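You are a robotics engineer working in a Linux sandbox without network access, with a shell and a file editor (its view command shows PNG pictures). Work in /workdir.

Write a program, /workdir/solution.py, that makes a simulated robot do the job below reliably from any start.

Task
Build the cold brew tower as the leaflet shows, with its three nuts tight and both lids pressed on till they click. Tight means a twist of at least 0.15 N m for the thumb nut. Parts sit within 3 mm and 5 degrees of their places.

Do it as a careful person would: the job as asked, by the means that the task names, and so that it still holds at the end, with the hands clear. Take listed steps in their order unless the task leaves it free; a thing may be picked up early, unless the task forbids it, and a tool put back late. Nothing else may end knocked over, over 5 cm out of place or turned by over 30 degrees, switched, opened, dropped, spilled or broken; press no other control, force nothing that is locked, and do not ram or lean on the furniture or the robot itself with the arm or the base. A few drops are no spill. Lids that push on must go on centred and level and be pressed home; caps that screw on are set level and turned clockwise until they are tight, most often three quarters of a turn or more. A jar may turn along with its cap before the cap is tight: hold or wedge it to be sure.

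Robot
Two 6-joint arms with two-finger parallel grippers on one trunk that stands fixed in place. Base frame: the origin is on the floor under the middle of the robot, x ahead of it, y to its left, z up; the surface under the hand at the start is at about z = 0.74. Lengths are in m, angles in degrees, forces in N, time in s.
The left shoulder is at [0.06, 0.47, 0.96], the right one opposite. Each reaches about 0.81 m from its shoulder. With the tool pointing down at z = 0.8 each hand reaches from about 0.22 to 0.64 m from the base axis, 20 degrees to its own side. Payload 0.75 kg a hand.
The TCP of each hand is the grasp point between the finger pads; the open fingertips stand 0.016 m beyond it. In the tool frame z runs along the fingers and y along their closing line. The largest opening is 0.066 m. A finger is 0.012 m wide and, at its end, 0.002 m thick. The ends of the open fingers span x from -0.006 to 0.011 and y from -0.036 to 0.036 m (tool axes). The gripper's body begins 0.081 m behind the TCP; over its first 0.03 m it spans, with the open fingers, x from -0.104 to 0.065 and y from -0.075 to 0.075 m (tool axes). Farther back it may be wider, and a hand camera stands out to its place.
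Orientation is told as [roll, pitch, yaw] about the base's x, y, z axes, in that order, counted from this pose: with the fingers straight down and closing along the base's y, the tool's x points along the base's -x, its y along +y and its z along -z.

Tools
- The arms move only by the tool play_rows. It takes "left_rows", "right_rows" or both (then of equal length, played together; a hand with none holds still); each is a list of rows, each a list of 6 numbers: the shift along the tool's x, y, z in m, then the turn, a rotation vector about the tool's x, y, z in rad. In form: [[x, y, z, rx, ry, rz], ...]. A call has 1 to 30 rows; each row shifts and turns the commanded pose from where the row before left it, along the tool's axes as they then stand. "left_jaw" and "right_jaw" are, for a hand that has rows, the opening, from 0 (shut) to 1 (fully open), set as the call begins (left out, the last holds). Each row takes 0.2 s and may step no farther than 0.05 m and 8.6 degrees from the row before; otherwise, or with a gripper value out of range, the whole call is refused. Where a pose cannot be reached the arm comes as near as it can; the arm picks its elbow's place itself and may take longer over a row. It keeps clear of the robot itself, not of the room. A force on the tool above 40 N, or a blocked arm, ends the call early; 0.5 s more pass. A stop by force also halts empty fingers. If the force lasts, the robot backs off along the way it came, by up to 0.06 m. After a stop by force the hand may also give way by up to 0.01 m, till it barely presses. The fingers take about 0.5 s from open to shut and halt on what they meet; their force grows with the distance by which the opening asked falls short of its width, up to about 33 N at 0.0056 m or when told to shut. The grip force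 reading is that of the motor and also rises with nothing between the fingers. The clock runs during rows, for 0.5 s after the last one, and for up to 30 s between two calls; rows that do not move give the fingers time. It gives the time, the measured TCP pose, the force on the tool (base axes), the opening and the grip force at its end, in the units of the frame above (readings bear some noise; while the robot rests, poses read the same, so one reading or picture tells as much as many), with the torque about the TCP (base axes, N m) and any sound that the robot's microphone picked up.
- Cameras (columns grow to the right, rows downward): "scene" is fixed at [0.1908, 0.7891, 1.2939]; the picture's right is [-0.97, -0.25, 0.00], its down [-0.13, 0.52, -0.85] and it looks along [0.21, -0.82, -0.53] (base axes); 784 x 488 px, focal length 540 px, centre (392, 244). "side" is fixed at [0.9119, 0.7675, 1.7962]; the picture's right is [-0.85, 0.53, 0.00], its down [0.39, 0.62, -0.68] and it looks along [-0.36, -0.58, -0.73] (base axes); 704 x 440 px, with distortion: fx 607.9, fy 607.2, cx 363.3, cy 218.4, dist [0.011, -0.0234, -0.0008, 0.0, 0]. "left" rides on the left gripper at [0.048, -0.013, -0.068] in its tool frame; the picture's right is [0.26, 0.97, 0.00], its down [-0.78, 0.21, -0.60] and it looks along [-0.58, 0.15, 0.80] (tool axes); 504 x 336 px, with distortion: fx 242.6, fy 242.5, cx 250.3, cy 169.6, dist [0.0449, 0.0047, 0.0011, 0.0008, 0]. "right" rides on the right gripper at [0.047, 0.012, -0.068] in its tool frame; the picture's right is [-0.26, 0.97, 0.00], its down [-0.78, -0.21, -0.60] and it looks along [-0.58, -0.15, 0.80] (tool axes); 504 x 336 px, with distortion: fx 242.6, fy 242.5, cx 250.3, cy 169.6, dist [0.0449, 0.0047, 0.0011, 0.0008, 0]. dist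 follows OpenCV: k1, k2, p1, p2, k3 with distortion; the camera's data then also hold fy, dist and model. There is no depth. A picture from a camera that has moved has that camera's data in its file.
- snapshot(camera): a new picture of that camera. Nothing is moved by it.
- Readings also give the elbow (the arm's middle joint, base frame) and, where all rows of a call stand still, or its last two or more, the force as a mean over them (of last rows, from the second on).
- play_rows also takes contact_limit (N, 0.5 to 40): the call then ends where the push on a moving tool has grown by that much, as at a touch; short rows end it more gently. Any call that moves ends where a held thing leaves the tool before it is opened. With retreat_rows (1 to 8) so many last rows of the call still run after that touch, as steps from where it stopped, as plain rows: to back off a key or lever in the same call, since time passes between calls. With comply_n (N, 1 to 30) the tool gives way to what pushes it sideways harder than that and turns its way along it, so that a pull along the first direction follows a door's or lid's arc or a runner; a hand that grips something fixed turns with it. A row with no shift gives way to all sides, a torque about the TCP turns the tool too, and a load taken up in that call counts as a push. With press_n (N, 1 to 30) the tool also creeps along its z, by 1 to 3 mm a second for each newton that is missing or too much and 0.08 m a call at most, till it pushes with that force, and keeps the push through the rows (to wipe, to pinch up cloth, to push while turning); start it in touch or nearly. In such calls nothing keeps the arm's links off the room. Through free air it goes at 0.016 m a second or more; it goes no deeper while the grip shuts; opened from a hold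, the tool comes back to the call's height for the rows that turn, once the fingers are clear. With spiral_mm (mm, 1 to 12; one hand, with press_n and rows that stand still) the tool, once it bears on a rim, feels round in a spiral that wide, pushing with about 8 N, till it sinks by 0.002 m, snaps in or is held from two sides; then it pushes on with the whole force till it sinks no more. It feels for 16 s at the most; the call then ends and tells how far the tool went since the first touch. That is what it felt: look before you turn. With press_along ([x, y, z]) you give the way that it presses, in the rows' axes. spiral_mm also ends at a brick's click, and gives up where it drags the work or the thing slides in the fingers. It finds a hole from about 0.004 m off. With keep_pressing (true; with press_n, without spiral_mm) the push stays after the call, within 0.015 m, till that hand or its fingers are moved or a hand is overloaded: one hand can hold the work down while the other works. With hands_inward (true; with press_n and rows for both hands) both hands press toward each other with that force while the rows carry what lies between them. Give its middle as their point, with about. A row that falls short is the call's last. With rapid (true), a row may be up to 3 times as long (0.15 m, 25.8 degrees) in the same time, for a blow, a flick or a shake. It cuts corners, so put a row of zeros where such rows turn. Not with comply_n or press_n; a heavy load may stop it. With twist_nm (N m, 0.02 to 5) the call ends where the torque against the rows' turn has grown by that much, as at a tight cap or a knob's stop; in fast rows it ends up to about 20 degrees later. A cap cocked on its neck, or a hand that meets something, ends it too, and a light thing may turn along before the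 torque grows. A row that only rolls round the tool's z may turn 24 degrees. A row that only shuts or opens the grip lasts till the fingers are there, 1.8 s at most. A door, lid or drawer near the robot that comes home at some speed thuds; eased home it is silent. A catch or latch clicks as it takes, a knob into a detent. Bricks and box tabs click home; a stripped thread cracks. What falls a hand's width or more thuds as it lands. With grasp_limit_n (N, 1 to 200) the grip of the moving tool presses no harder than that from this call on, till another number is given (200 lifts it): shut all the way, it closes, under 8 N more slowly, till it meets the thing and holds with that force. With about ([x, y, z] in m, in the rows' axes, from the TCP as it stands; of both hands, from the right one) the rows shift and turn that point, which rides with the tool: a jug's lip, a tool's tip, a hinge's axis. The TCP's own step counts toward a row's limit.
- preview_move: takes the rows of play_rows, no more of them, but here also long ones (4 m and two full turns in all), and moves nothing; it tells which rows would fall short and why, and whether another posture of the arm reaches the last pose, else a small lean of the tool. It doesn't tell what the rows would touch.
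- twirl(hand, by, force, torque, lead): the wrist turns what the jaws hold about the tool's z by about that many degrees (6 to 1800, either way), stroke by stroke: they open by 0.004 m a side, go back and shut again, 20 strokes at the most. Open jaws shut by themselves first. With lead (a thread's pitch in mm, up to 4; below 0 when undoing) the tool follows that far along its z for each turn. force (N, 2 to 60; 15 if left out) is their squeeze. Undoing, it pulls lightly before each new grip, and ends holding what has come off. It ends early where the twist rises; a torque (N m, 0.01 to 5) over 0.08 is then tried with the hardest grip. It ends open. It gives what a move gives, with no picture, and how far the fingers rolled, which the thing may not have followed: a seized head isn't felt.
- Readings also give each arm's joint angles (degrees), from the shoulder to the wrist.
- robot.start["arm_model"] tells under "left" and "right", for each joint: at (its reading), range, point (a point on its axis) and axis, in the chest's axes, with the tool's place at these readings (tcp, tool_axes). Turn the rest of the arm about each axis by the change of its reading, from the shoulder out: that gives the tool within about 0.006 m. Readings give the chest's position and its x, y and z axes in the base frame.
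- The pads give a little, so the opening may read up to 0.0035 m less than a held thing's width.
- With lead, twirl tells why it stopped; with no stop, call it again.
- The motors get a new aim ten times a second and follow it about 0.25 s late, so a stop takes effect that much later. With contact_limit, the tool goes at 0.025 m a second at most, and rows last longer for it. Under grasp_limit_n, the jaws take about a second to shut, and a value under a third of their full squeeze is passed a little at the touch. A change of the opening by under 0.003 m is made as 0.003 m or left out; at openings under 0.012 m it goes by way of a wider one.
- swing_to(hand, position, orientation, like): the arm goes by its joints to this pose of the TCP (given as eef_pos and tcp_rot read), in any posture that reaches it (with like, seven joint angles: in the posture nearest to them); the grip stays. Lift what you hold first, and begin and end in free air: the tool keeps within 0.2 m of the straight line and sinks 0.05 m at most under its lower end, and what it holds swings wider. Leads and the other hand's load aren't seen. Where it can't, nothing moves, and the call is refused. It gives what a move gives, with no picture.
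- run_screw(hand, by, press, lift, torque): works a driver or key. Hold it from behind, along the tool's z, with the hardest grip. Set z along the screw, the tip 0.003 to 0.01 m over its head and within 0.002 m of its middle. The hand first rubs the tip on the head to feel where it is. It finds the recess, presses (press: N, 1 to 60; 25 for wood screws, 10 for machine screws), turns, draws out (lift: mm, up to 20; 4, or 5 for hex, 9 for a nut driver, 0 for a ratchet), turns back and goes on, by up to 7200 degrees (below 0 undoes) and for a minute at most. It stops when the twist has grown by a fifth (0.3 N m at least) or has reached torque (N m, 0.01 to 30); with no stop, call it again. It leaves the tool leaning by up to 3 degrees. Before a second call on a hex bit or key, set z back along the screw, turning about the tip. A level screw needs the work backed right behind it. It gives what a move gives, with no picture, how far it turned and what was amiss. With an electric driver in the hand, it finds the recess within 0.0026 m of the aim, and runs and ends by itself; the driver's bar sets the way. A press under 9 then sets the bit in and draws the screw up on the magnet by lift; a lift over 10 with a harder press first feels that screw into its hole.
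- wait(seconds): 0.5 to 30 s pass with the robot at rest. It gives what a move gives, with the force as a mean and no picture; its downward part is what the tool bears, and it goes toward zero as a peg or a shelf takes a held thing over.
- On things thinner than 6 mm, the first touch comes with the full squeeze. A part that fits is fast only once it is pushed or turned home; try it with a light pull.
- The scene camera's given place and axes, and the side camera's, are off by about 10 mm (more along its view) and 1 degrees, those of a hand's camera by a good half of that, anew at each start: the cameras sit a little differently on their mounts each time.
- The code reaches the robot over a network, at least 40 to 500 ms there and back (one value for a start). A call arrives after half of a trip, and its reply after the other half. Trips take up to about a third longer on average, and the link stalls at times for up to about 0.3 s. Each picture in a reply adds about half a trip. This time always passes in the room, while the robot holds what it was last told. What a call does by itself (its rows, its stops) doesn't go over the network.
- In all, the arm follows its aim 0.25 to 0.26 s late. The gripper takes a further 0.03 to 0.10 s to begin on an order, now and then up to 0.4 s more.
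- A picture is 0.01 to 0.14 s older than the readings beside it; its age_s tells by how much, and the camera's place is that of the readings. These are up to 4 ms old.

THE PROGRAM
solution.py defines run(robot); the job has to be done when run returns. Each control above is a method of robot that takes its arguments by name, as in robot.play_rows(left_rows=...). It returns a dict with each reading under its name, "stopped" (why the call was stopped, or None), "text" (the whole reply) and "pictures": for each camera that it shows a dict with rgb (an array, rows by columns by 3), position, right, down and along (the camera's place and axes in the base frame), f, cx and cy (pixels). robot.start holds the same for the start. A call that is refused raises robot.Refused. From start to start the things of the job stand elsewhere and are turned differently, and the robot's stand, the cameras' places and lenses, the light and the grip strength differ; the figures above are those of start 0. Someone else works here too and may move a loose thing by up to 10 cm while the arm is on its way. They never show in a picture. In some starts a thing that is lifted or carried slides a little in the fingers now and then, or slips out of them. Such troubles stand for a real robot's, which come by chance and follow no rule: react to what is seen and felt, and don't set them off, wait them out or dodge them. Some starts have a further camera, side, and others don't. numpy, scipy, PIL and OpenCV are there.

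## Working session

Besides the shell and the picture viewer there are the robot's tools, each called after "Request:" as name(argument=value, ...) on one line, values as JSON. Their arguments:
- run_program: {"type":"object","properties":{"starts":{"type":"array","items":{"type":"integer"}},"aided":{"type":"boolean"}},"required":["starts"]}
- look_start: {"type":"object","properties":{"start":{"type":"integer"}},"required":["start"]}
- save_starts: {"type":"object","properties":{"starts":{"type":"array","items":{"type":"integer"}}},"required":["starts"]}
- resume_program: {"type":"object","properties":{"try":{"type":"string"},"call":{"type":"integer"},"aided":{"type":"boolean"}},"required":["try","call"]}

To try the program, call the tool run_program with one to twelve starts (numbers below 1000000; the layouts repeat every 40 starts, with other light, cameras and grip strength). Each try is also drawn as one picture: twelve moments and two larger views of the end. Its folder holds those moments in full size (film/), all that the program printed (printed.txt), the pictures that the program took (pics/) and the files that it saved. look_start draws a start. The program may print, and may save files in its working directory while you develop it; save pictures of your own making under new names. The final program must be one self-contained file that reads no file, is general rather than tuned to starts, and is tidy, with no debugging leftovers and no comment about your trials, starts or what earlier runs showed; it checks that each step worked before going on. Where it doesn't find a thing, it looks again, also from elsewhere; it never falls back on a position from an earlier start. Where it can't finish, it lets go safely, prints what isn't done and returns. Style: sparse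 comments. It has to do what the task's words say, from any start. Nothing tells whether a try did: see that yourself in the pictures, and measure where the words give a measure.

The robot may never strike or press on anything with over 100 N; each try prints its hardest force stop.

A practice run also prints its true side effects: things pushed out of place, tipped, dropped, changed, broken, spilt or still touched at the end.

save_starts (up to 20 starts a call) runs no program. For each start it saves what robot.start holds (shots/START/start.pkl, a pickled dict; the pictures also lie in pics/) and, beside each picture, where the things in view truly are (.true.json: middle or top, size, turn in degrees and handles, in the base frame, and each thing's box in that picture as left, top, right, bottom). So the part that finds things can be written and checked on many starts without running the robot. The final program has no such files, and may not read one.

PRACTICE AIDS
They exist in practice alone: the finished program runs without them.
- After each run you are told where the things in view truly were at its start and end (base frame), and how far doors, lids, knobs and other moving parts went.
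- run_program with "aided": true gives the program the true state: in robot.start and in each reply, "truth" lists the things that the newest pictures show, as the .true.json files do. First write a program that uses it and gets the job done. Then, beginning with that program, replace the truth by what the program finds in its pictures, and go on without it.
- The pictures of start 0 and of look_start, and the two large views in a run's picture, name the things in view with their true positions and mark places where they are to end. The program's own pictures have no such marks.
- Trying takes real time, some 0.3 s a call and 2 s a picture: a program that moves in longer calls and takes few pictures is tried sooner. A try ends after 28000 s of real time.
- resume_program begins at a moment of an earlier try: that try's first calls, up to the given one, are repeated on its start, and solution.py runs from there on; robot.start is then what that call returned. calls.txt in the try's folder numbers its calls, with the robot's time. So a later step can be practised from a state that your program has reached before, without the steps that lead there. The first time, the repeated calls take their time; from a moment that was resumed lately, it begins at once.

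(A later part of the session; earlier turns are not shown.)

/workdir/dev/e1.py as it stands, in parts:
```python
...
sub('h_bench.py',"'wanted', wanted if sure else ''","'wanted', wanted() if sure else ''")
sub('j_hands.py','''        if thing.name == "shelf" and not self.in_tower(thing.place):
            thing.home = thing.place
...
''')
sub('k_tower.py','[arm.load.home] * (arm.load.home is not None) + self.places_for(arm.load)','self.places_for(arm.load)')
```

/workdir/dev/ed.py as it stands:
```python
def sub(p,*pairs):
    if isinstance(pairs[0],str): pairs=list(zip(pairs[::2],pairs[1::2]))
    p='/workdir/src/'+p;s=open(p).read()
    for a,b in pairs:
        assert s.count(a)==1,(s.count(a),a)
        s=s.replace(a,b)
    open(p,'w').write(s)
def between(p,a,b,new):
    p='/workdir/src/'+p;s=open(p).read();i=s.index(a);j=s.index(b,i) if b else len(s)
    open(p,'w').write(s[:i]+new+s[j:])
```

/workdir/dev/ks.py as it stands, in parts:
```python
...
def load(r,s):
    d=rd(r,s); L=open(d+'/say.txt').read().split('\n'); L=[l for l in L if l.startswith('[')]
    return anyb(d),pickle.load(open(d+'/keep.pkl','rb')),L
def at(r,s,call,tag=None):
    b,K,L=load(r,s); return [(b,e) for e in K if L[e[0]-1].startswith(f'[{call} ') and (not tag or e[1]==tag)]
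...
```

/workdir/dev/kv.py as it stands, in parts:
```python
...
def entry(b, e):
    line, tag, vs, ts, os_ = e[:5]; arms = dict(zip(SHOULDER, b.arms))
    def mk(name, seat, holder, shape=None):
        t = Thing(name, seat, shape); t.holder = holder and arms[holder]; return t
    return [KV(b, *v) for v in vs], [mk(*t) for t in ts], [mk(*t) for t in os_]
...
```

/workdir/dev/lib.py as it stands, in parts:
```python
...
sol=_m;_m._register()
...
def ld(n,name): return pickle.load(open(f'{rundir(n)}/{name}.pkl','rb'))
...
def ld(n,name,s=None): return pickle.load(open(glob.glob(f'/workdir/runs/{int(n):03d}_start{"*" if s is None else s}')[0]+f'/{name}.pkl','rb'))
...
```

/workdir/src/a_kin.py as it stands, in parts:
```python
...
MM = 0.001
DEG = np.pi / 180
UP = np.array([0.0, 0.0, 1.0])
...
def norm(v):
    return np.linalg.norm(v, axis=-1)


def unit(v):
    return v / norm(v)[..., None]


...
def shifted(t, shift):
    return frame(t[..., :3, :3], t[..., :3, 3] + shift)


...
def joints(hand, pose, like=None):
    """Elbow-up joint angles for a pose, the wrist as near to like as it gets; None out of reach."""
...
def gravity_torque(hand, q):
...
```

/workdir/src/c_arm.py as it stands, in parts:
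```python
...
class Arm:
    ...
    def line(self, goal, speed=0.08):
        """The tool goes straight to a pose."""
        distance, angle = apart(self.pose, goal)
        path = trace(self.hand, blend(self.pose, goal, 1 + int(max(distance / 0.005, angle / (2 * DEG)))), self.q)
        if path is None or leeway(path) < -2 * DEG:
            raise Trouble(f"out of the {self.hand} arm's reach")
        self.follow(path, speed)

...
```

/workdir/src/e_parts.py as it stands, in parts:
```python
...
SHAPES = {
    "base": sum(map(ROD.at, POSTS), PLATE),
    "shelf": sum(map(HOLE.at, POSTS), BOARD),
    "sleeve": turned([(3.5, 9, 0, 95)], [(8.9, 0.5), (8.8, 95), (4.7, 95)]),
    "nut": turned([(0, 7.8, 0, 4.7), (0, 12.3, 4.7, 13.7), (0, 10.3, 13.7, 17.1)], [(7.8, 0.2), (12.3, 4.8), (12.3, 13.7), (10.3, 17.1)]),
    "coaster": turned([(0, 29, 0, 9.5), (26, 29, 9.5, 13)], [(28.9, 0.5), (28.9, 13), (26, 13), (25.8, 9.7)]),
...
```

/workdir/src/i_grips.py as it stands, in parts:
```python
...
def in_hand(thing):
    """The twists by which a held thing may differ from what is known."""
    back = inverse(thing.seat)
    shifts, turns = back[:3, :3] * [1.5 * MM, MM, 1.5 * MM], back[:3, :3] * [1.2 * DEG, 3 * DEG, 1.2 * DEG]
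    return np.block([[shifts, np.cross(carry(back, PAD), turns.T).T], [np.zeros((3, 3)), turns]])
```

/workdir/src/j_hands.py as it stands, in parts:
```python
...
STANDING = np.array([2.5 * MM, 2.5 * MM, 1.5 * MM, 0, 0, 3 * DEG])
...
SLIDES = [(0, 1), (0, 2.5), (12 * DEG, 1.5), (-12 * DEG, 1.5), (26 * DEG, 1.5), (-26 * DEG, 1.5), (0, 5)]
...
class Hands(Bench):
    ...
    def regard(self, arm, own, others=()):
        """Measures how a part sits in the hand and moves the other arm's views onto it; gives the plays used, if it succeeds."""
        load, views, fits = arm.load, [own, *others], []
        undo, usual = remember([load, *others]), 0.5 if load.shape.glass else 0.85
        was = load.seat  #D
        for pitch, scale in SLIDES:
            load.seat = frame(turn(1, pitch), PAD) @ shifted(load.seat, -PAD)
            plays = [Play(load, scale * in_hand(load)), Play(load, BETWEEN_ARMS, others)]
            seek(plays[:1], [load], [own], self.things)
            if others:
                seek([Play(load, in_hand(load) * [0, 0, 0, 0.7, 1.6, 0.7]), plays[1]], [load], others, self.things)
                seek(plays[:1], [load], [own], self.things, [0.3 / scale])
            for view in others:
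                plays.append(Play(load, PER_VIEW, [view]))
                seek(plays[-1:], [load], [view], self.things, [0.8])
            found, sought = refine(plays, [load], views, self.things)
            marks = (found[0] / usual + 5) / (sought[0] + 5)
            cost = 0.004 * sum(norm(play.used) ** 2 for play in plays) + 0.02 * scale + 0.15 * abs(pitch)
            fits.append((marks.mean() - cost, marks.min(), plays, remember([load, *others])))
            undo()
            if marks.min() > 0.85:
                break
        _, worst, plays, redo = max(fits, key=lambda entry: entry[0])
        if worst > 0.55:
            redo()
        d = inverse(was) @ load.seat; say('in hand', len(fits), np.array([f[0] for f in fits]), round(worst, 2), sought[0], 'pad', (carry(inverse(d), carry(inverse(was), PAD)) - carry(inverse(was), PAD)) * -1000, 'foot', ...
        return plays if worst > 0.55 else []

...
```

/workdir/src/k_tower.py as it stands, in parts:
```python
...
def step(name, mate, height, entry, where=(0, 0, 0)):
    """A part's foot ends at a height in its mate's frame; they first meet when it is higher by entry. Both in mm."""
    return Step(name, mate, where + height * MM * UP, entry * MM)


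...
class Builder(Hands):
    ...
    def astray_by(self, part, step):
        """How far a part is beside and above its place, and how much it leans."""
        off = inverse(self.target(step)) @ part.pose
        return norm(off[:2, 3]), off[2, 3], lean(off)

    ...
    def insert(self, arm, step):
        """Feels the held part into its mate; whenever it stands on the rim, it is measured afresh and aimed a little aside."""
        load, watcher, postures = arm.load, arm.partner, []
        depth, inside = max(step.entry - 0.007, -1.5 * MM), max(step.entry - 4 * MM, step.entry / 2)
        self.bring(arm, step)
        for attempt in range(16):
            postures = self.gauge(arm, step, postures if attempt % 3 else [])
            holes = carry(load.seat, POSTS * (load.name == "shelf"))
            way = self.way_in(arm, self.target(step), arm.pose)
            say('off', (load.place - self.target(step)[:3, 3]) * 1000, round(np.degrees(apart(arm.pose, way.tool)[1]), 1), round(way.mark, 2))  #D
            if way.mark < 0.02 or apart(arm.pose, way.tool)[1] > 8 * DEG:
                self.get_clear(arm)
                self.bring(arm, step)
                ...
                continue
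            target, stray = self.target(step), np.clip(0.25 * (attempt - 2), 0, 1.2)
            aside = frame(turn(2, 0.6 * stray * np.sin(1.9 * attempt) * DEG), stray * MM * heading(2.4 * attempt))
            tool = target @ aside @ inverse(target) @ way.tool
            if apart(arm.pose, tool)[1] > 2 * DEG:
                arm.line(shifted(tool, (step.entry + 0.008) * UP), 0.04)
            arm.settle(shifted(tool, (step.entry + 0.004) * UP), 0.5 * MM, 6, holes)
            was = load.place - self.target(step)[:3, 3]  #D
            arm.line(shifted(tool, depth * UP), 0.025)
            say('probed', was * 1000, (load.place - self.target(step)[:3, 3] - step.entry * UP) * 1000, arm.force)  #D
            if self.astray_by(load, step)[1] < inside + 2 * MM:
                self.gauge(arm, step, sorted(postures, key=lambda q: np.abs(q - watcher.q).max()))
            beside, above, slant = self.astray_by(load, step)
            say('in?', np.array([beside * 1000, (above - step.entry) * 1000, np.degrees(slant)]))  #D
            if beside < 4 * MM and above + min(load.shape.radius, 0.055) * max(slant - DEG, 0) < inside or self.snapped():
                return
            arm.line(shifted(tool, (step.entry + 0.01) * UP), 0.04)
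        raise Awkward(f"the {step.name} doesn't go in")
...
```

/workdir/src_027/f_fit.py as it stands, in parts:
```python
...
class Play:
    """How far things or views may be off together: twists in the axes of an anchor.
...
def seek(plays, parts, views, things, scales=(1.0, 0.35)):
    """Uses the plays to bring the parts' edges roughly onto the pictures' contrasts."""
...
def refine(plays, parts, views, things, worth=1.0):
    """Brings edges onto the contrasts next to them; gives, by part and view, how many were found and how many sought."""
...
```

View /workdir/pics/m.png

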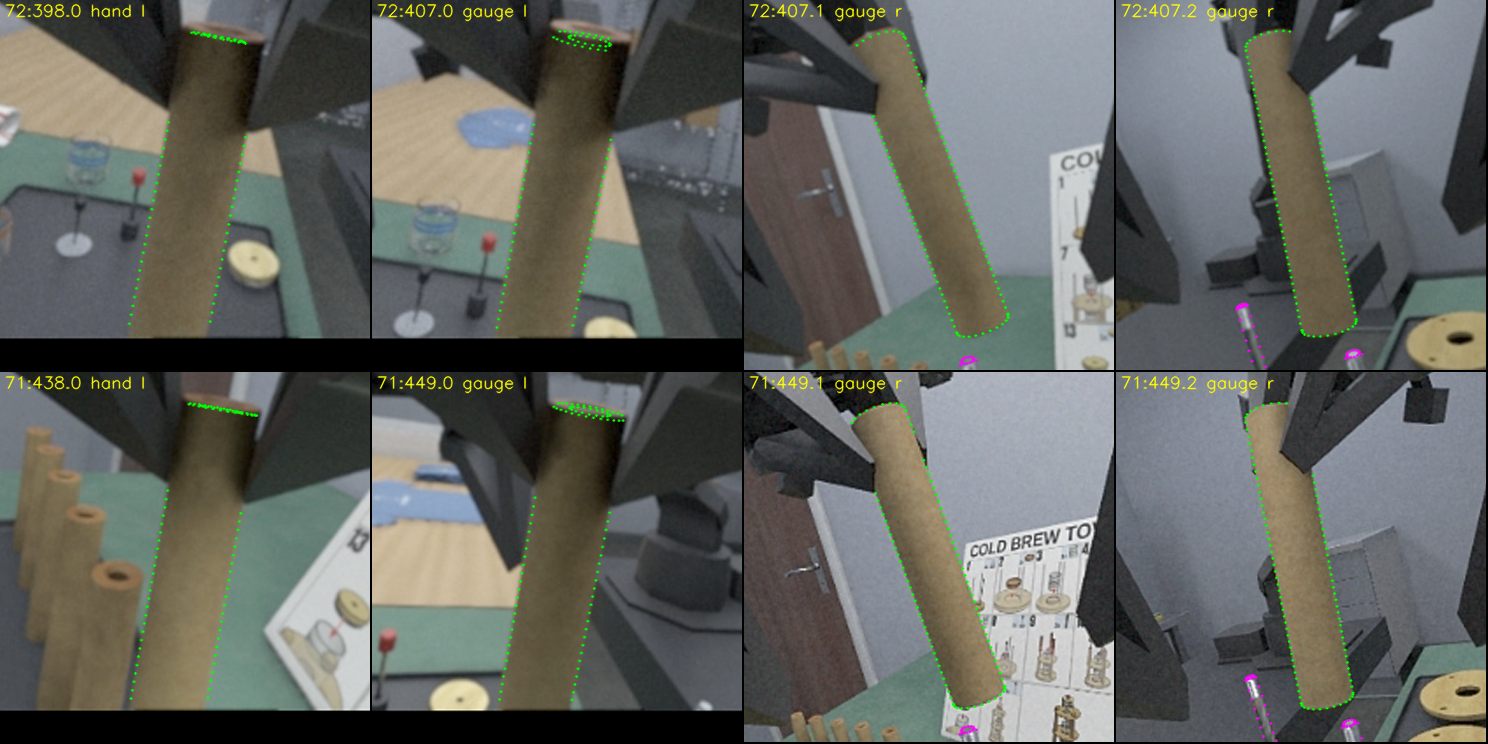

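```bash
cd /workdir/dev; python3 - <<'E'
from ed import *
sub('j_hands.py','''        was = load.seat  #D
        for pitch, scale in SLIDES:
''','''        pitch_shows = bool(others) or load.shape.radius > 0.01
        was = load.seat  #D
        for pitch, scale in (slide for slide in SLIDES if pitch_shows or not slide[0]):
''','plays = [Play(load, scale * in_hand(load)), Play','plays = [Play(load, scale * in_hand(load) * [1, 1, 1, 1, pitch_shows, 1]), Play')
E
grep -E "=====|probed|in\?|TROUBLE" ../runs/027_start69/say.txt | cut -c1-150 | head -120
```

```text
[116 249 336] ===== coaster
[222 501 552] ===== beaker
[268 606 661] probed [ 0.98 -0.97  7.09] [ 0.62 -0.57 -3.16] [-2.  -2.5  2.4]
[274 616 677] in? [ 1.21 -1.91  0.95]
[292 654 711] ===== brown lid
[350 800 889] probed [ 0.98  1.15 12.37] [-0.34 -0.52 -5.65] [1.2 0.7 2.1]
[359 818 926] in? [ 1.06 -8.97  0.07]
[398 902 1002] ===== sleeve
[435 974 1067] probed [  0.43  -0.23 219.97] [ 0.52 -1.2  -1.42] [ 5.9 -4.9  5. ]
[435 974 1067] in? [ 2.85 -1.43  0.61]
[449 997 1091] probed [ -0.01  -0.88 217.98] [ 0.02 -1.29 -0.9 ] [ 6.4 -5.   5. ]
[449 997 1091] in? [ 2.89 -0.91  0.54]
[463 1019 1113] probed [ -1.37   1.15 214.53] [ 0.51 -0.33 -1.15] [ 6.  -5.1  3.6]
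[463 1019 1113] in? [ 2.1  -1.16  0.4 ]
[474 1039 1138] probed [  0.3    0.06 219.14] [ 1.18 -1.1  -0.57] [ 6.5 -5.   5.5]
[474 1039 1138] in? [ 3.07 -0.58  0.85]
[488 1061 1159] probed [ -1.51   0.31 218.92] [-0.19 -1.21 -0.4 ] [ 6.1 -4.1  5.3]
[488 1061 1159] in? [ 2.94 -0.42  0.57]
[502 1084 1183] probed [ -0.07  -0.48 218.65] [ 0.5  -3.72 -1.6 ] [ 3.3 -2.7  7.1]
[502 1084 1183] in? [ 5.5  -1.64  0.93]
[513 1103 1205] probed [ -0.28   1.32 219.04] [-0.44  0.37 -5.93] [ 1.4 -2.3  2.5]
[519 1113 1221] in? [ 1.24 -6.65  1.45]
[534 1145 1258] ===== sleeve
[577 1233 1345] probed [  0.81   0.73 219.63] [ 0.73 -1.71 -0.2 ] [ 4.7 -3.7  6.5]
[577 1233 1345] in? [ 3.54 -0.22  0.88]
[594 1262 1379] probed [ -0.93  -0.12 218.82] [-0.14 -0.81 -0.34] [ 5.3 -3.9  5.1]
[594 1262 1379] in? [ 2.47 -0.36  0.84]
[611 1291 1414] probed [  0.36  -0.05 219.26] [ 0.8  -1.14 -1.27] [ 2.9 -2.3  3.1]
[611 1291 1414] in? [ 2.95 -1.28  0.78]
[624 1316 1444] probed [  0.04   0.31 219.17] [-0.27 -1.36 -0.1 ] [ 4.6 -4.1  4.7]
[624 1316 1444] in? [ 2.89 -0.11  0.91]
[641 1344 1476] probed [ -0.81  -0.56 218.9 ] [-0.75 -0.59 -1.29] [ 4.2 -3.3  3.2]
[641 1344 1476] in? [ 2.14 -1.29  0.67]
[654 1367 1507] probed [  1.01  -0.42 219.23] [-0.02 -0.53 -6.63] [ 4.8 -5.6  1.3]
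[663 1384 1529] in? [ 2.44 -3.5   0.9 ]
[682 1427 1584] probed [ -0.41   1.07 218.8 ] [-0.68  2.2  -5.7 ] [ 5.4 -5.4  2. ]
[689 1440 1611] in? [ 2.61 -3.91  0.5 ]
[702 1464 1640] probed [ -0.67  -1.37 219.5 ] [-0.27 -1.61 -0.91] [ 5.9 -4.8  4. ]
[702 1464 1640] in? [ 2.91 -0.92  0.53]
[717 1489 1669] probed [  1.59   0.02 219.54] [ 0.68  0.36 -5.78] [ 5.8 -6.   2.6]
[724 1502 1685] in? [ 2.99 -3.39  0.12]
[738 1530 1719] probed [ -1.22   0.17 218.22] [ 0.26 -0.36 -7.93] [ 5.3 -6.5  1.6]
[745 1543 1736] in? [ 2.42 -5.34  0.42]
[760 1574 1777] ===== sleeve
[797 1648 1845] probed [  1.28   0.4  219.87] [ 0.61 -1.61 -0.53] [ 0.7 -8.   4.6]
[797 1648 1845] in? [ 2.72 -0.54  0.71]
[811 1667 1865] probed [ -0.71   0.91 216.04] [-0.12 -0.03 -5.32] [ 1.8 -9.4  2.3]
[817 1675 1883] in? [ 0.64 -4.11  0.3 ]
[832 1706 1927] ===== shelf
[868 1782 1998] probed [ -0.62   0.78 124.05] [-0.23  0.34 -1.07] [ 3.5 -8.1  4.3]
[868 1782 1998] in? [ 0.27 -1.07  0.47]
[881 1800 2019] probed [ -0.64   0.58 123.44] [-0.31  0.18 -5.13] [ 4.6 -9.4  2.1]
[886 1805 2028] in? [ 2.09 -4.72  0.13]
[896 1826 2055] ===== cup
[935 1916 2151] probed [-0.08  0.14 24.44] [-1.01 -0.55 -7.01] [1.2 0.3 1.6]
[941 1924 2172] in? [ 1.6  -8.23  0.73]
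[953 1946 2193] ===== filter
[998 2046 2288] probed [ 0.07 -0.3  44.86] [ 0.74 -0.16 -6.1 ] [1.  0.6 1.1]
[1006 2061 2305] in? [ 3.52 -8.24  0.51]
[1015 2076 2319] ===== sleeve
[1052 2157 2398] probed [  0.18   0.37 115.63] [ 0.44 -0.59 -2.28] [ 5.3 -6.2  4.7]
[1062 2176 2444] in? [ 2.88 -2.13  0.41]
[1074 2199 2472] probed [ -0.11   0.05 115.64] [ 0.01 -0.52 -7.58] [ 6.7 -8.1  4.3]
[1084 2218 2494] in? [ 1.7  -4.5   0.15]
[1095 2237 2525] ===== sleeve
[1134 2322 2597] probed [ -0.3   -0.19 115.85] [-1.35  0.47 -7.96] [ 1.9 -2.1  1.9]
[1140 2335 2648] in? [ 1.26 -9.98  0.34]
[1152 2358 2682] ===== sleeve
[1186 2431 2747] probed [ -0.19  -0.02 116.53] [ 0.07  0.67 -5.94] [ 4.4 -9.7  2. ]
[1193 2443 2768] in? [ 0.93 -3.34  0.06]
[1207 2470 2797] probed [ -0.18  -0.3  115.17] [-0.71 -0.14 -1.9 ] [ 2.7 -7.5  2.3]
[1207 2470 2797] in? [ 1.18 -1.91  0.49]
[1217 2488 2816] probed [ -0.46   0.15 115.8 ] [-0.53  0.59 -6.98] [ 3.9 -8.6  2.4]
[1224 2502 2841] in? [ 1.18 -5.    0.24]
[1235 2522 2870] ===== shelf
[1270 2596 2935] probed [-0.39  0.48 17.08] [-0.81  0.52 -6.57] [  6.5 -10.1   0.7]
[1276 2606 2981] in? [ 1.38 -5.41  0.21]
[1285 2620 3003] ===== nut
[1321 2696 3075] probed [-0.02  0.04  6.28] [-0.33  0.22 -4.71] [0.5 0.5 3.1]
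[1327 2704 3118] in? [ 1.49 -2.54  0.56]
[1338 2724 3158] ===== nut
[1374 2804 3233] probed [ 0.17 -0.13  6.65] [-0.97 -0.29 -0.32] [ 4.2 -9.4  4.1]
[1384 2835 3353] in? [5.16 0.11 1.08]
[1400 2866 3392] probed [-0.63 -0.19  7.1 ] [ 0.35  0.   -3.3 ] [ 5.7 -9.1  1.8]
[1410 2899 3586] in? [ 0.98 -3.11  0.85]
[1422 2924 3634] ===== nut
[1466 3015 3728] probed [ 0.21 -1.29  9.31] [ 0.39  0.66 -3.8 ] [ 3.9 -9.2  2. ]
[1476 3037 3850] in? [ 0.65 -2.68  1.38]
[1489 3061 3896] ===== tank
[1538 3168 3996] probed [-0.01 -0.82 19.84] [ 0.28 -0.66 -6.19] [2.1 3.6 1.9]
[1544 3178 4019] in? [ 2.05 -7.    0.55]
[1552 3190 4039] ===== pale lid
[1586 3260 4104] probed [ 0.1   0.12 11.64] [-0.2  -0.44 -7.81] [6.8 8.6 2.3]
[1593 3274 4183] in? [ 2.39 -6.24  0.09]
    if REC and a and str(a[0]) == 'TROUBLE' and sum(' TROUBLE ' in l for l in LINES) > MAX_TROUBLE or REC and _time.time() - T0 > MAX_REAL and str(a[0
```

```bash
cd /workdir/dev; python3 - <<'E'
from ed import *
sub('k_tower.py','''        depth, inside = max(step.entry - 0.007, -1.5 * MM), max(step.entry - 4 * MM, step.entry / 2)
''','''        shallow, deep = np.maximum(step.entry - np.array([0.007, 0.012]), -1.5 * MM)
        inside = max(step.entry - 4.5 * MM, step.entry / 2)
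''','''            arm.line(shifted(tool, depth * UP), 0.025)
''','''            arm.line(shifted(tool, shallow * UP), 0.025)
            if deep < shallow and self.astray_by(load, step)[1] < inside + 1.2 * MM:
                arm.line(shifted(tool, deep * UP), 0.025)
''')
E
cat > t.py <<'E'
from lib import *
sol.keep=sol.dump_stock=lambda *a:0
for g in sorted(glob.glob('/workdir/runs/027_start*/stock*.pkl')):
    if 'start66' in g: continue
    b,views,spots,truth=pickle.load(open(g,'rb'))
    for t in b.things: t.shape=SHAPES[t.name]
    print(g,len(views),[(t.name,(t.place*1000).round()) for t in b.things if t.astray])
E
OMP_NUM_THREADS=1 python3 t.py; grep -h "stock" ../runs/027_start{63,64,65,67,68,69,70,71,72,73,74}/say.txt | cut -c1-200; cat fake3.py
```

```text
/workdir/runs/027_start63/stock1241.pkl 7 [('nut', array([496., 267., 744.]))]
/workdir/runs/027_start63/stock1321.pkl 7 [('nut', array([502., 387., 742.]))]
/workdir/runs/027_start63/stock207.pkl 7 [('beaker', array([212.,  36., 743.]))]
/workdir/runs/027_start63/stock226.pkl 15 [('beaker', array([212.,  36., 743.]))]
/workdir/runs/027_start63/stock260.pkl 31 [('beaker', array([212.,  36., 743.]))]
/workdir/runs/027_start65/stock116.pkl 28 []
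/workdir/runs/027_start65/stock169.pkl 7 [('base', array([360., -20., 737.]))]
/workdir/runs/027_start67/stock120.pkl 28 []
/workdir/runs/027_start67/stock142.pkl 38 []
/workdir/runs/027_start67/stock164.pkl 48 []
/workdir/runs/027_start67/stock296.pkl 7 [('beaker', array([ 487., -512.,  752.]))]
/workdir/runs/027_start67/stock312.pkl 15 [('beaker', array([ 487., -512.,  752.]))]
/workdir/runs/027_start67/stock984.pkl 7 [('filter', array([ 420., -260.,  745.]))]
/workdir/runs/027_start68/stock901.pkl 7 [('shelf', array([342., 340., 740.]))]
/workdir/runs/027_start69/stock116.pkl 28 []
/workdir/runs/027_start70/stock116.pkl 28 []
/workdir/runs/027_start71/stock116.pkl 28 []
/workdir/runs/027_start71/stock311.pkl 7 [('brown lid', array([ 308., -265.,  742.]))]
[94 157 264] stock 2.0 doubt [] wanted  found 20
[207 414 490] stock 0.16 doubt ['beaker'] wanted ['beaker'] found []
[226 450 518] stock 0.25 doubt ['beaker'] wanted ['beaker'] found []
[260 507 566] stock 2.0 doubt ['beaker'] wanted ['beaker'] found [('beaker', [569.0, -199.0, 746.0])]
[1241 2425 2920] stock 0.16 doubt ['nut'] wanted ['nut'] found [('nut', [495.0, 267.0, 744.0])]
[1321 2575 3156] stock 0.16 doubt ['nut'] wanted ['nut'] found [('nut', [501.0, 387.0, 745.0])]
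[95 166 253] stock 2.0 doubt [] wanted  found 20
[94 170 265] stock 2.0 doubt [] wanted  found 19
[116 239 324] stock 2.0 doubt [] wanted ['sleeve'] found [('sleeve', [608.0, 404.0, 738.0])]
[169 364 427] stock 0.16 doubt ['base'] wanted ['base'] found [('base', [334.0, -19.0, 736.0])]
[98 173 253] stock 2.0 doubt [] wanted  found 17
[120 242 320] stock 2.0 doubt [] wanted ['sleeve', 'sleeve', 'tank'] found [('sleeve', [563.0, 164.0, 743.0]), ('sleeve', [559.0, 214.0, 743.0])]
[142 300 382] stock 2.0 doubt [] wanted ['tank'] found []
[164 353 445] stock 2.0 doubt [] wanted ['tank'] found []
[296 647 704] stock 0.16 doubt ['beaker'] wanted ['beaker', 'tank'] found [('tank', [487.0, -510.0, 739.0])]
[312 677 731] stock 0.25 doubt ['beaker'] wanted ['beaker'] found [('beaker', [677.0, -341.0, 741.0])]
[984 1819 2026] stock 0.16 doubt ['filter'] wanted ['filter'] found [('filter', [443.0, -341.0, 744.0])]
[96 169 245] stock 2.0 doubt [] wanted  found 20
[901 1798 2103] stock 0.16 doubt ['shelf'] wanted ['shelf'] found [('shelf', [346.0, 342.0, 755.0])]
[94 173 257] stock 2.0 doubt [] wanted  found 19
[116 249 331] stock 2.0 doubt [] wanted ['beaker'] found [('beaker', [666.0, -316.0, 743.0])]
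[94 173 259] stock 2.0 doubt [] wanted  found 19
[116 240 317] stock 2.0 doubt [] wanted ['sleeve'] found [('sleeve', [623.0, 148.0, 751.0])]
[94 173 258] stock 2.0 doubt [] wanted  found 18
[116 245 338] stock 2.0 doubt [] wanted ['beaker', 'cup'] found [('beaker', [686.0, -302.0, 736.0]), ('cup', [680.0, -225.0, 736.0])]
[311 689 723] stock 0.16 doubt ['brown lid'] wanted ['brown lid'] found [('brown lid', [362.0, -263.0, 742.0])]
[94 166 262] stock 2.0 doubt [] wanted  found 20
[94 152 259] stock 2.0 doubt [] wanted  found 20
[94 153 256] stock 2.0 doubt [] wanted  found 20
# dry run from a stored checkpoint: fake3.py RUN START FROM [TO]; vision is stubbed
from fake0 import *
class Fake3(Fake):
    turns=0;snap='';next=.006
    def play_rows(s,**kw):
        for h in SHOULDER:
            if h+'_jaw' in kw: s.w[h]=kw[h+'_jaw']*.066 or s.next
        o=super().play_rows(**kw)
        if 'twist_nm' in kw:
            s.turns+=1
            if s.turns>3: o['stopped']='stopped: the torque grew'
        return o
    def wait(s,seconds): s.t+=seconds;return s.reply()
    def reply(s):
        o=super().reply();o['heard']=s.snap
        for h in SHOULDER: o[h+'_wrist_torque']=[0,0,.07]
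        return o
def fake(run,s,cp=0):
    f=Fake3(0);R=sol.REC=sol.Rec(f);b=sol.restore(R,f'/workdir/runs/0{run}_start{s}/cp_{cp}.pkl')
    for t in b.things: t.astray=False
    for a in b.arms: f.q[a.hand]=a.reading-lag(a.hand,a.reading)[0]
    f.snapshot=lambda camera:{'pictures':{camera:dict(f.start['pictures'][camera],position=[9,9,9])}}
    sol.fit=lambda *a,**k:(.8,200);sol.likeness=lambda *a,**k:1.;sol.keep=lambda *a:0;sol.save=lambda *a:0
    sol.seek=lambda *a,**k:0
    sol.refine=lambda plays,parts,views,*a:(np.full((len(parts),len(views)),90.),np.full((len(parts),len(views)),100.))
    l0=sol.lag;sol.lag=lambda h,q:(l0(h,q)[0],0*l0(h,q)[1])
    t0=sol.Hands.take;h0=sol.Builder.hold_post;p0=sol.Builder.press
    def take(self,arm,thing,grip,*a): f.next=grip.width;return t0(self,arm,thing,grip,*a)
    def hold(self,arm,grip,*a): f.next=grip.width;h0(self,arm,grip,*a);f.next=.024 if grip.width>.01 else .006;f.turns=0
    def press(self,*a): f.snap='snap';p0(self,*a);f.snap=''
    sol.Hands.take=take;sol.Builder.hold_post=hold;sol.Builder.press=press
    def say(*a):
        if a[0] in SHOW: print(f'[{R.n} {f.t:.0f} {time.process_time():.0f}]',*a,flush=True)
    sol.say=say
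    return b
SHOW=('plan','slide','stand','press','TROUBLE','screw','relay','start thread','set down','viewpoints','bring')
if __name__=='__main__':
    run,s,n=map(int,sys.argv[1:4]);b=fake(run,s)
    if n:
        b.stand()
        for st in LEAFLET[:n]:
            t=[t for t in b.things if t.name==st.name and t not in b.built][0];t.seat=b.target(st);b.built.append(t)
    for st in LEAFLET[n:int(sys.argv[4]) if len(sys.argv)>4 else None]: b.carry_out(st)
    b.finish();print('end',time.process_time())
```

```bash
cd /workdir/dev; grep -h "inspect" ../runs/027_start*/say.txt | awk '{print}' | sed 's/\[[0-9 ]*\] inspect //' | python3 -c "
import sys,re,collections
d=collections.defaultdict(list)
for l in sys.stdin:
    m=re.match(r'([a-z ]+) ([0-9.]+) ',l)
    if m: d[m[1]].append(float(m[2]))
for k,v in d.items(): print(k,sorted(v)[:9],len(v))
"; grep -n "inspect nut" ../runs/027_start63/say.txt | cut -c1-150
```

```text
base [0.53, 0.92, 0.92, 0.93, 0.99, 0.99, 0.99, 0.99, 0.99] 39
coaster [0.72, 0.77, 0.79, 0.88, 0.9, 0.9, 0.9, 0.91, 0.94] 12
beaker [0.35, 0.52, 0.6, 0.77, 0.79, 0.81, 0.84, 0.84, 0.85] 16
brown lid [0.12, 0.76, 0.85, 1.0, 1.08, 1.09, 1.12, 1.14, 1.22] 15
sleeve [0.87, 0.9, 0.9, 0.92, 0.93, 0.94, 0.94, 0.96, 0.97] 66
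shelf [0.71, 0.8, 0.8, 0.82, 0.85, 0.86, 0.87, 0.88, 0.88] 32
cup [0.97, 1.06, 1.08, 1.14, 1.21, 1.24, 1.25, 1.31, 1.37] 10
filter [0.43, 0.8, 0.95, 1.05, 1.08, 1.09, 1.09, 1.22, 1.25] 11
nut [0.5, 0.52, 0.6, 0.65, 0.68, 0.68, 0.69, 0.71, 0.73] 38
tank [0.84, 0.88, 0.94, 1.0, 1.01, 1.12, 1.17, 1.18, 1.2] 9
pale lid [0.92, 0.94, 0.97, 1.12, 1.15, 1.23, 1.26, 1.27, 1.28] 10
needle [0.86, 0.86, 0.87, 0.9, 0.91, 0.93, 1.01] 7
411:[1170 2305 2748] inspect nut 0.87 [ 1.44 -1.68  0.23] [608.09  66.14 739.96]
433:[1227 2406 2904] inspect nut 0.5 [ 0.18 -2.28 -3.96] [496.21 264.32 740.37]
435:[1245 2435 2926] inspect nut 0.86 [ 0.64 -0.49 -0.33] [496.07 266.25 744.04]
457:[1305 2554 3139] inspect nut 0.52 [-0.94  2.    0.8 ] [500.99 388.73 742.99]
459:[1325 2585 3163] inspect nut 0.82 [ 0.65  0.05 -0.14] [501.29 386.74 744.62]
```

```bash
cd /workdir/dev; python3 ks.py 27:63:1227:inspect 27:63:1245:inspect 27:63:1305:inspect 27:63:1325:inspect size=300 cols=4
```

```text
(no output)
```

View /workdir/pics/m.png

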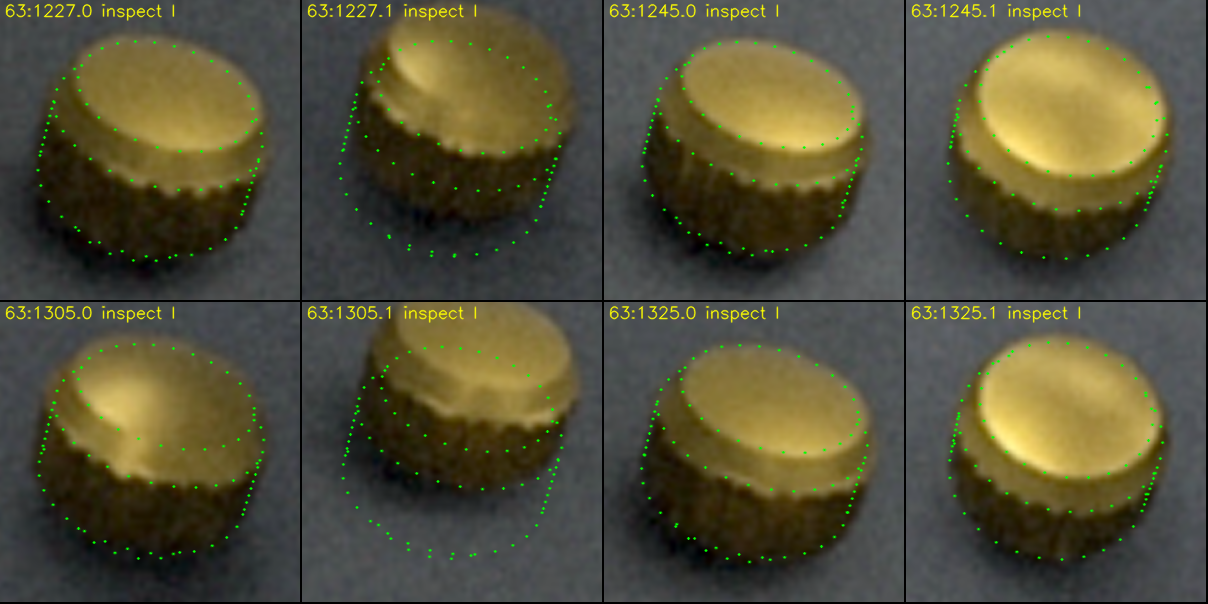

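```bash
cd /workdir/dev; cat > t.py <<'E'
from ks import *
calls={c[0]:c for c in ld(27,'calls',63)}
for call in (1227,1245,1305,1325):
    b,e=at('27','63',str(call),'inspect')[0]; V,T,O=entry(b,e)
    print(call,T[0].place*1000,[ (t['name'],t['centre']) for t in e[5] if 'nut' in t['name']])
    for v in V:
        q=joints(v.arm.hand,v.tools[v.arm.hand]); print('  ',np.degrees(q).round(),(v.eye*1000).round(),round(norm(v.eye-T[0].place)*1000))
for n in range(1298,1307):
    c=calls[n]; print(n,c[1],len(c[2].get('left_rows',[])),c[3].get('time'),c[3].get('left_joint angles'),c[3].get('left_eef_pos'))
E
OMP_NUM_THREADS=1 python3 t.py
```

```text
1227 [496.21 264.32 740.37] [('thumb nut', [0.489, 0.392, 0.754])]
   [-18.  20. 127.  84. -16. -72.] [389. 329. 839.] 159
   [ -41.   53.   61.   32.   84. -136.] [497. 143. 842.] 158
1245 [496.07 266.25 744.04] [('thumb nut', [0.489, 0.392, 0.754])]
   [-12.  23. 121. -72.  28. 101.] [409. 356. 839.] 157
   [-21.  55.  50.  -3.  94. 147.] [591. 292. 870.] 160
1305 [500.99 388.73 742.99] [('thumb nut', [0.489, 0.392, 0.754])]
   [ -28.   47.   73.   31.   80. -140.] [537. 267. 838.] 159
   [ -3.  17. 133.  76. -16. -63.] [383. 419. 838.] 155
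1325 [501.29 386.74 744.62] [('thumb nut', [0.489, 0.392, 0.754])]
   [  3.  20. 128. -74.  27. 104.] [395. 449. 839.] 155
   [ -6.  48.  64.  -3.  88. 148.] [588. 437. 870.] 161
1298 snapshot 0 None None None
1299 play_rows 0 2539.6 [77.8, -2.0, 0.0, 117.1, -66.6, 37.0, 91.5] [0.2619, 0.0583, 1.024]
1300 play_rows 22 2545.5 [27.9, 37.4, 0.0, 37.5, -37.2, 121.4, 118.4] [0.5095, 0.3483, 1.0819]
1301 play_rows 12 2548.6 [27.8, 47.0, 0.0, 73.0, -33.1, 83.0, 143.3] [0.5152, 0.3522, 0.8149]
1302 snapshot 0 None None None
1303 play_rows 16 2552.7 [9.4, 24.8, 0.0, 117.8, -63.3, 11.4, 82.5] [0.5261, 0.4286, 0.8022]
1304 swing_to 0 2554.0 [3.3, 17.1, 0.0, 133.1, -77.8, -12.6, 66.6] [0.4557, 0.4048, 0.8044]
1305 snapshot 0 None None None
1306 play_rows 5 2556.3 [6.1, 14.3, 0.0, 131.5, -68.1, -3.6, 63.6] [0.4729, 0.4143, 0.8257]
```

```bash
cd /workdir/dev; cat kv.py | head -40; cat > t.py <<'E'
from ks import *
out=[]
for s in sys.argv[1:]:
    b,K,L=load('27',s); calls={c[0]:c for c in ld(27,'calls',int(s))}
    for e in K:
        if e[1]!='inspect' or len(e[2])!=2: continue
        V,T,O=entry(b,e); th=T[0]
        if th.shape.glass: continue
        n=int(L[e[0]-1].split()[0][1:]); snaps=[k for k in range(n-25,n+1) if k in calls and calls[k][1]=='snapshot'][-2:]
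        plays=[Play(th,STANDING)]+[Play(th,np.repeat([3*MM,0.01*DEG],3),[v]) for v in V]
        for p,v in zip(plays[1:],V): seek([p],[th],[v],T+O)
        f,so=refine(plays,[th],V,T+O)
        mis=np.cross(*[unit(v.eye-th.place) for v in V]); d=[th.seat[:3,:3]@(p.used[:3]*3) for p in plays[1:]]
        row=[s,n,th.name,round(abs((d[0]-d[1])@unit(mis)),1),round(norm(d[0]-d[1]),1),(f/so)[0].round(2)]
        for v,k in zip(V,snaps):
            q=joints(v.arm.hand,v.tools[v.arm.hand]); row+=[calls[k-1][1][:5],np.degrees(q[3:5]).round(),gravity_torque(v.arm.hand,q)[3:5].round(2)]
        print(*row,flush=True)
E
export OMP_NUM_THREADS=1; python3 t.py 63 64 65 67 68 > /tmp/a.txt & python3 t.py 69 70 71 72 73 74 > /tmp/b.txt; wait; cat /tmp/a.txt /tmp/b.txt | sed 's/ lid/lid/' | sort -k4 -n -r | head -50; cat /tmp/a.txt /tmp/b.txt | wc -l; echo; grep -h swing /tmp/a.txt /tmp/b.txt | sed 's/ lid/lid/' | sort -k4 -n | head -30
```

```text
# kv.py RUN [start] idx...   : shows KEEP entries with overlays
from lib import *
class KV(View):
    def __init__(s, b, hand, png, pose, tools, widths):
        arm = dict(zip(SHOULDER, b.arms))[hand]; p = arm.lens
        s.arm, s.rgb = arm, cv2.imdecode(png, 1)
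        s.focal = np.array([p["f"], p.get("fy", p["f"])]); s.centre = np.array([p["cx"], p["cy"]]); s.bend = np.asarray(p.get("dist", np.zeros(5)), float)
        s.pose, s.eye, s.tools, s.widths = pose, pose[:3, 3], tools, widths; s.first = pose, tools
    def locate(s): s.pose, s.tools = s.first; s.eye = s.pose[:3, 3]
def rd(n, s=None): return glob.glob(f'/workdir/runs/{int(n):03d}_start{"*" if s is None else s}')[0]
def anyb(d):
    c = sorted(glob.glob(d + '/cp_*.pkl')) + glob.glob(d + '/last.pkl') + [f'/workdir/dev/b{d.split("start")[-1]}.pkl']
    return pickle.load(open(c[0], 'rb'))
def entry(b, e):
    line, tag, vs, ts, os_ = e[:5]; arms = dict(zip(SHOULDER, b.arms))
    def mk(name, seat, holder, shape=None):
        t = Thing(name, seat, shape); t.holder = holder and arms[holder]; return t
    return [KV(b, *v) for v in vs], [mk(*t) for t in ts], [mk(*t) for t in os_]
if __name__ == '__main__':
    a = sys.argv[1].split(':'); d = rd(*a); b = anyb(d); K = pickle.load(open(d + '/keep.pkl', 'rb'))
    if len(sys.argv) == 2:
        print(' | '.join(f'{i} {e[1]} {e[3][0][0]} L{e[0]}' for i, e in enumerate(K))); sys.exit()
    opts = dict(x.split('=') for x in sys.argv[2:] if '=' in x); ims = []; labs = []
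    for x in sys.argv[2:]:
        if '=' in x: continue
        i, *j = x.split('.'); V, T, O = entry(b, K[int(i)])
        for k, v in enumerate(V):
            if j and str(k) not in j[0]: continue
            ims.append(upright(v) if 'full' in opts else overlay(v, [] if 'bare' in opts else T, T[0], size=int(opts.get('size', 300)), zoom=float(opts['zoom']) if 'zoom' in opts else None, others=T + O))
            labs.append(f'{i}.{k} {K[int(i)][1]} {v.arm.hand[0]}')
    mont(ims, int(opts.get('cols', min(len(ims), 2 if 'full' in opts else 4))), '/workdir/pics/m.png', labs)
63 1305 nut 5.2 6.2 [0.79 0.9 ] play_ [31. 79.] [-0.27 -0.22] swing [ 72. -16.] [0.08 0.24]
67 970 filter 4.9 5.5 [0.37 0.37] play_ [70. 13.] [-0.07  0.  ] play_ [23. 95.] [-0.22 -0.3 ]
71 297 brownlid 4.5 7.0 [0.45 0.49] play_ [43. 31.] [-0.12 -0.03] play_ [ 9. 93.] [-0.08 -0.37]
68 1065 nut 4.1 5.7 [0.78 0.89] swing [ 78. -16.] [0.09 0.21] play_ [33. 79.] [-0.28 -0.24]
65 338 base 3.9 5.0 [0.86 0.83] play_ [-27.  22.] [0.09 0.31] play_ [ 41. 113.] [-0.37 -0.22]
71 1309 palelid 3.4 6.8 [0.97 0.92] play_ [ 74. -24.] [0.09 0.28] play_ [31. 74.] [-0.21 -0.32]
65 560 base 3.4 3.4 [0.84 0.86] play_ [-30.  21.] [0.1  0.31] play_ [ 44. 115.] [-0.39 -0.22]
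65 428 base 3.3 3.3 [0.86 0.84] play_ [-22.  24.] [0.08 0.32] play_ [ 35. 112.] [-0.33 -0.18]
68 518 shelf 3.1 3.3 [0.87 0.89] play_ [18. 76.] [-0.16 -0.14] swing [ 79. -12.] [0.07 0.17]
68 1082 nut 3.1 6.5 [0.82 0.9 ] swing [ 77. -16.] [0.09 0.22] play_ [19. 68.] [-0.16 -0.11]
68 1047 nut 3.1 3.7 [0.78 0.87] swing [-66. -12.] [-0.06  0.23] play_ [-26.  80.] [ 0.23 -0.24]
65 266 base 3.1 3.1 [0.85 0.83] play_ [-22.  23.] [0.08 0.33] play_ [ 37. 114.] [-0.34 -0.17]
63 1227 nut 3.1 6.0 [0.79 0.79] play_ [ 84. -16.] [0.09 0.17] play_ [32. 84.] [-0.3  -0.21]
65 306 base 2.9 3.1 [0.85 0.89] wait [ 43. 115.] [-0.38 -0.22] play_ [-0. 48.] [0.   0.27]
65 301 base 2.8 3.0 [0.89 0.87] play_ [-1. 47.] [0.01 0.29] play_ [ 43. 115.] [-0.38 -0.22]
65 464 base 2.6 2.9 [0.85 0.85] play_ [-17.  50.] [0.13 0.23] play_ [ 33. 110.] [-0.32 -0.18]
71 717 filter 2.5 3.9 [0.88 0.96] play_ [-66.  24.] [ 0.14 -0.06] play_ [-12.  70.] [ 0.11 -0.04]
65 153 base 2.5 4.2 [0.44 0.39] play_ [-18.  58.] [0.16 0.17] play_ [45. 98.] [-0.41 -0.25]
71 157 coaster 2.4 4.4 [0.78 0.7 ] play_ [ 3. 39.] [-0.01  0.1 ] play_ [34. 76.] [-0.26 -0.29]
65 469 base 2.4 3.3 [0.8  0.83] play_ [ 28. 113.] [-0.26 -0.12] swing [ 87. -17.] [0.13 0.15]
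65 1780 nut 2.4 3.4 [0.89 0.96] swing [ 79. -14.] [0.07 0.19] play_ [19. 77.] [-0.18 -0.14]
65 496 base 2.3 2.9 [0.78 0.76] play_ [-84. -19.] [-0.14  0.18] play_ [-48.  88.] [ 0.44 -0.18]
71 279 brownlid 2.2 8.3 [0.98 0.94] play_ [55. 20.] [-0.1  0. ] play_ [16. 92.] [-0.13 -0.38]
71 121 base 2.2 2.4 [0.84 0.73] play_ [15. 55.] [-0.13  0.22] play_ [-49.  90.] [ 0.44 -0.22]
65 121 base 2.2 3.1 [0.93 0.84] play_ [11. 55.] [-0.1   0.24] play_ [-51. 103.] [ 0.46 -0.11]
74 966 nut 2.1 6.5 [0.92 0.85] play_ [-17.  32.] [0.07 0.16] play_ [-31. 105.] [ 0.3  -0.25]
73 1366 nut 2.1 2.5 [0.85 0.84] play_ [-57. -17.] [-0.07  0.3 ] play_ [-27.  79.] [ 0.23 -0.26]
65 528 base 2.1 2.8 [0.91 0.86] play_ [-27.  59.] [0.23 0.15] play_ [ 42. 114.] [-0.38 -0.22]
63 614 sleeve 2.1 3.4 [0.91 0.87] play_ [34. 86.] [-0.34 -0.08] play_ [-22.  43.] [0.14 0.17]
69 1296 nut 1.9 2.8 [0.79 0.66] swing [-56. -12.] [-0.06  0.29] play_ [-43.  69.] [ 0.31 -0.21]
69 122 base 1.8 2.5 [0.77 0.79] play_ [23. 64.] [-0.21  0.18] play_ [-39.  98.] [ 0.39 -0.06]
65 750 sleeve 1.8 2.0 [0.91 0.93] play_ [-42.  39.] [0.22 0.09] play_ [22. 84.] [-0.23  0.05]
65 235 base 1.8 2.6 [0.8  0.81] play_ [-78. -19.] [-0.14  0.23] play_ [-27. 103.] [0.27 0.01]
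65 1373 filter 1.8 2.9 [0.91 0.96] play_ [ 26. 101.] [-0.27 -0.22] play_ [-3. 51.] [0.02 0.13]
74 396 sleeve 1.7 1.8 [0.93 0.86] play_ [-23.  58.] [0.19 0.08] play_ [40. 93.] [-0.39 -0.08]
65 174 base 1.7 1.8 [0.88 0.85] play_ [-24.  70.] [0.23 0.09] play_ [ 26. 114.] [-0.24 -0.12]
65 1843 nut 1.6 2.4 [0.85 0.92] play_ [84. 21.] [-0.12 -0.16] play_ [16. 81.] [-0.16 -0.14]
65 1588 shelf 1.6 3.1 [0.78 0.89] play_ [74. 36.] [-0.18 -0.24] play_ [10. 55.] [-0.07  0.02]
74 516 shelf 1.5 2.0 [0.93 0.9 ] play_ [-89. -24.] [-0.13  0.22] play_ [17. 74.] [-0.15 -0.12]
71 479 sleeve 1.5 2.8 [0.77 0.89] play_ [  3. 100.] [-0.03 -0.1 ] play_ [-24.  13.] [0.04 0.31]
65 204 base 1.5 2.6 [0.82 0.82] play_ [-80. -19.] [-0.14  0.22] play_ [-28. 103.] [0.27 0.01]
65 1672 nut 1.5 2.3 [0.87 0.95] play_ [77. 17.] [-0.11 -0.06] play_ [11. 68.] [-0.1  0. ]
74 137 coaster 1.4 5.4 [0.6  0.62] play_ [31. 33.] [-0.12  0.09] play_ [ 21. 109.] [-0.2  -0.31]
73 683 shelf 1.4 2.3 [0.92 0.91] play_ [-2. 23.] [0.   0.22] play_ [-28.  77.] [ 0.21 -0.3 ]
71 776 sleeve 1.4 1.5 [0.82 0.85] play_ [ -7. 110.] [ 0.07 -0.18] play_ [-71.  17.] [0.11 0.01]
71 152 base 1.4 4.5 [0.88 0.85] play_ [-86. -21.] [-0.16  0.19] play_ [-50.  89.] [ 0.45 -0.19]
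70 840 shelf 1.4 2.4 [0.9  0.91] play_ [-24.  34.] [0.1  0.12] play_ [-21. 107.] [ 0.21 -0.29]
70 1069 shelf 1.4 2.1 [0.92 0.88] play_ [-82.  19.] [ 0.12 -0.12] play_ [-27.  96.] [ 0.26 -0.27]
65 871 sleeve 1.4 2.1 [0.82 0.92] play_ [-28.  68.] [0.25 0.01] play_ [33. 85.] [-0.33 -0.05]
65 397 base 1.4 2.5 [0.78 0.83] play_ [-84. -19.] [-0.14  0.18] play_ [-27. 101.] [0.27 0.01]
222

69 840 shelf 0.2 0.5 [0.83 0.9 ] play_ [18. 69.] [-0.15 -0.12] swing [ 85. -16.] [0.09 0.17]
72 597 shelf 0.2 0.5 [0.87 0.92] play_ [19. 73.] [-0.17 -0.14] swing [ 84. -16.] [0.09 0.18]
67 1487 nut 0.9 4.4 [0.83 0.85] swing [-85. -19.] [-0.11  0.2 ] play_ [-21.  79.] [ 0.2  -0.15]
70 1149 shelf 1.2 2.3 [0.91 0.82] swing [-85. -11.] [-0.07  0.13] play_ [ 4. 80.] [-0.04 -0.09]
69 1296 nut 1.9 2.8 [0.79 0.66] swing [-56. -12.] [-0.06  0.29] play_ [-43.  69.] [ 0.31 -0.21]
65 1780 nut 2.4 3.4 [0.89 0.96] swing [ 79. -14.] [0.07 0.19] play_ [19. 77.] [-0.18 -0.14]
65 469 base 2.4 3.3 [0.8  0.83] play_ [ 28. 113.] [-0.26 -0.12] swing [ 87. -17.] [0.13 0.15]
68 1047 nut 3.1 3.7 [0.78 0.87] swing [-66. -12.] [-0.06  0.23] play_ [-26.  80.] [ 0.23 -0.24]
68 1082 nut 3.1 6.5 [0.82 0.9 ] swing [ 77. -16.] [0.09 0.22] play_ [19. 68.] [-0.16 -0.11]
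68 518 shelf 3.1 3.3 [0.87 0.89] play_ [18. 76.] [-0.16 -0.14] swing [ 79. -12.] [0.07 0.17]
68 1065 nut 4.1 5.7 [0.78 0.89] swing [ 78. -16.] [0.09 0.21] play_ [33. 79.] [-0.28 -0.24]
63 1305 nut 5.2 6.2 [0.79 0.9 ] play_ [31. 79.] [-0.27 -0.22] swing [ 72. -16.] [0.08 0.24]
```

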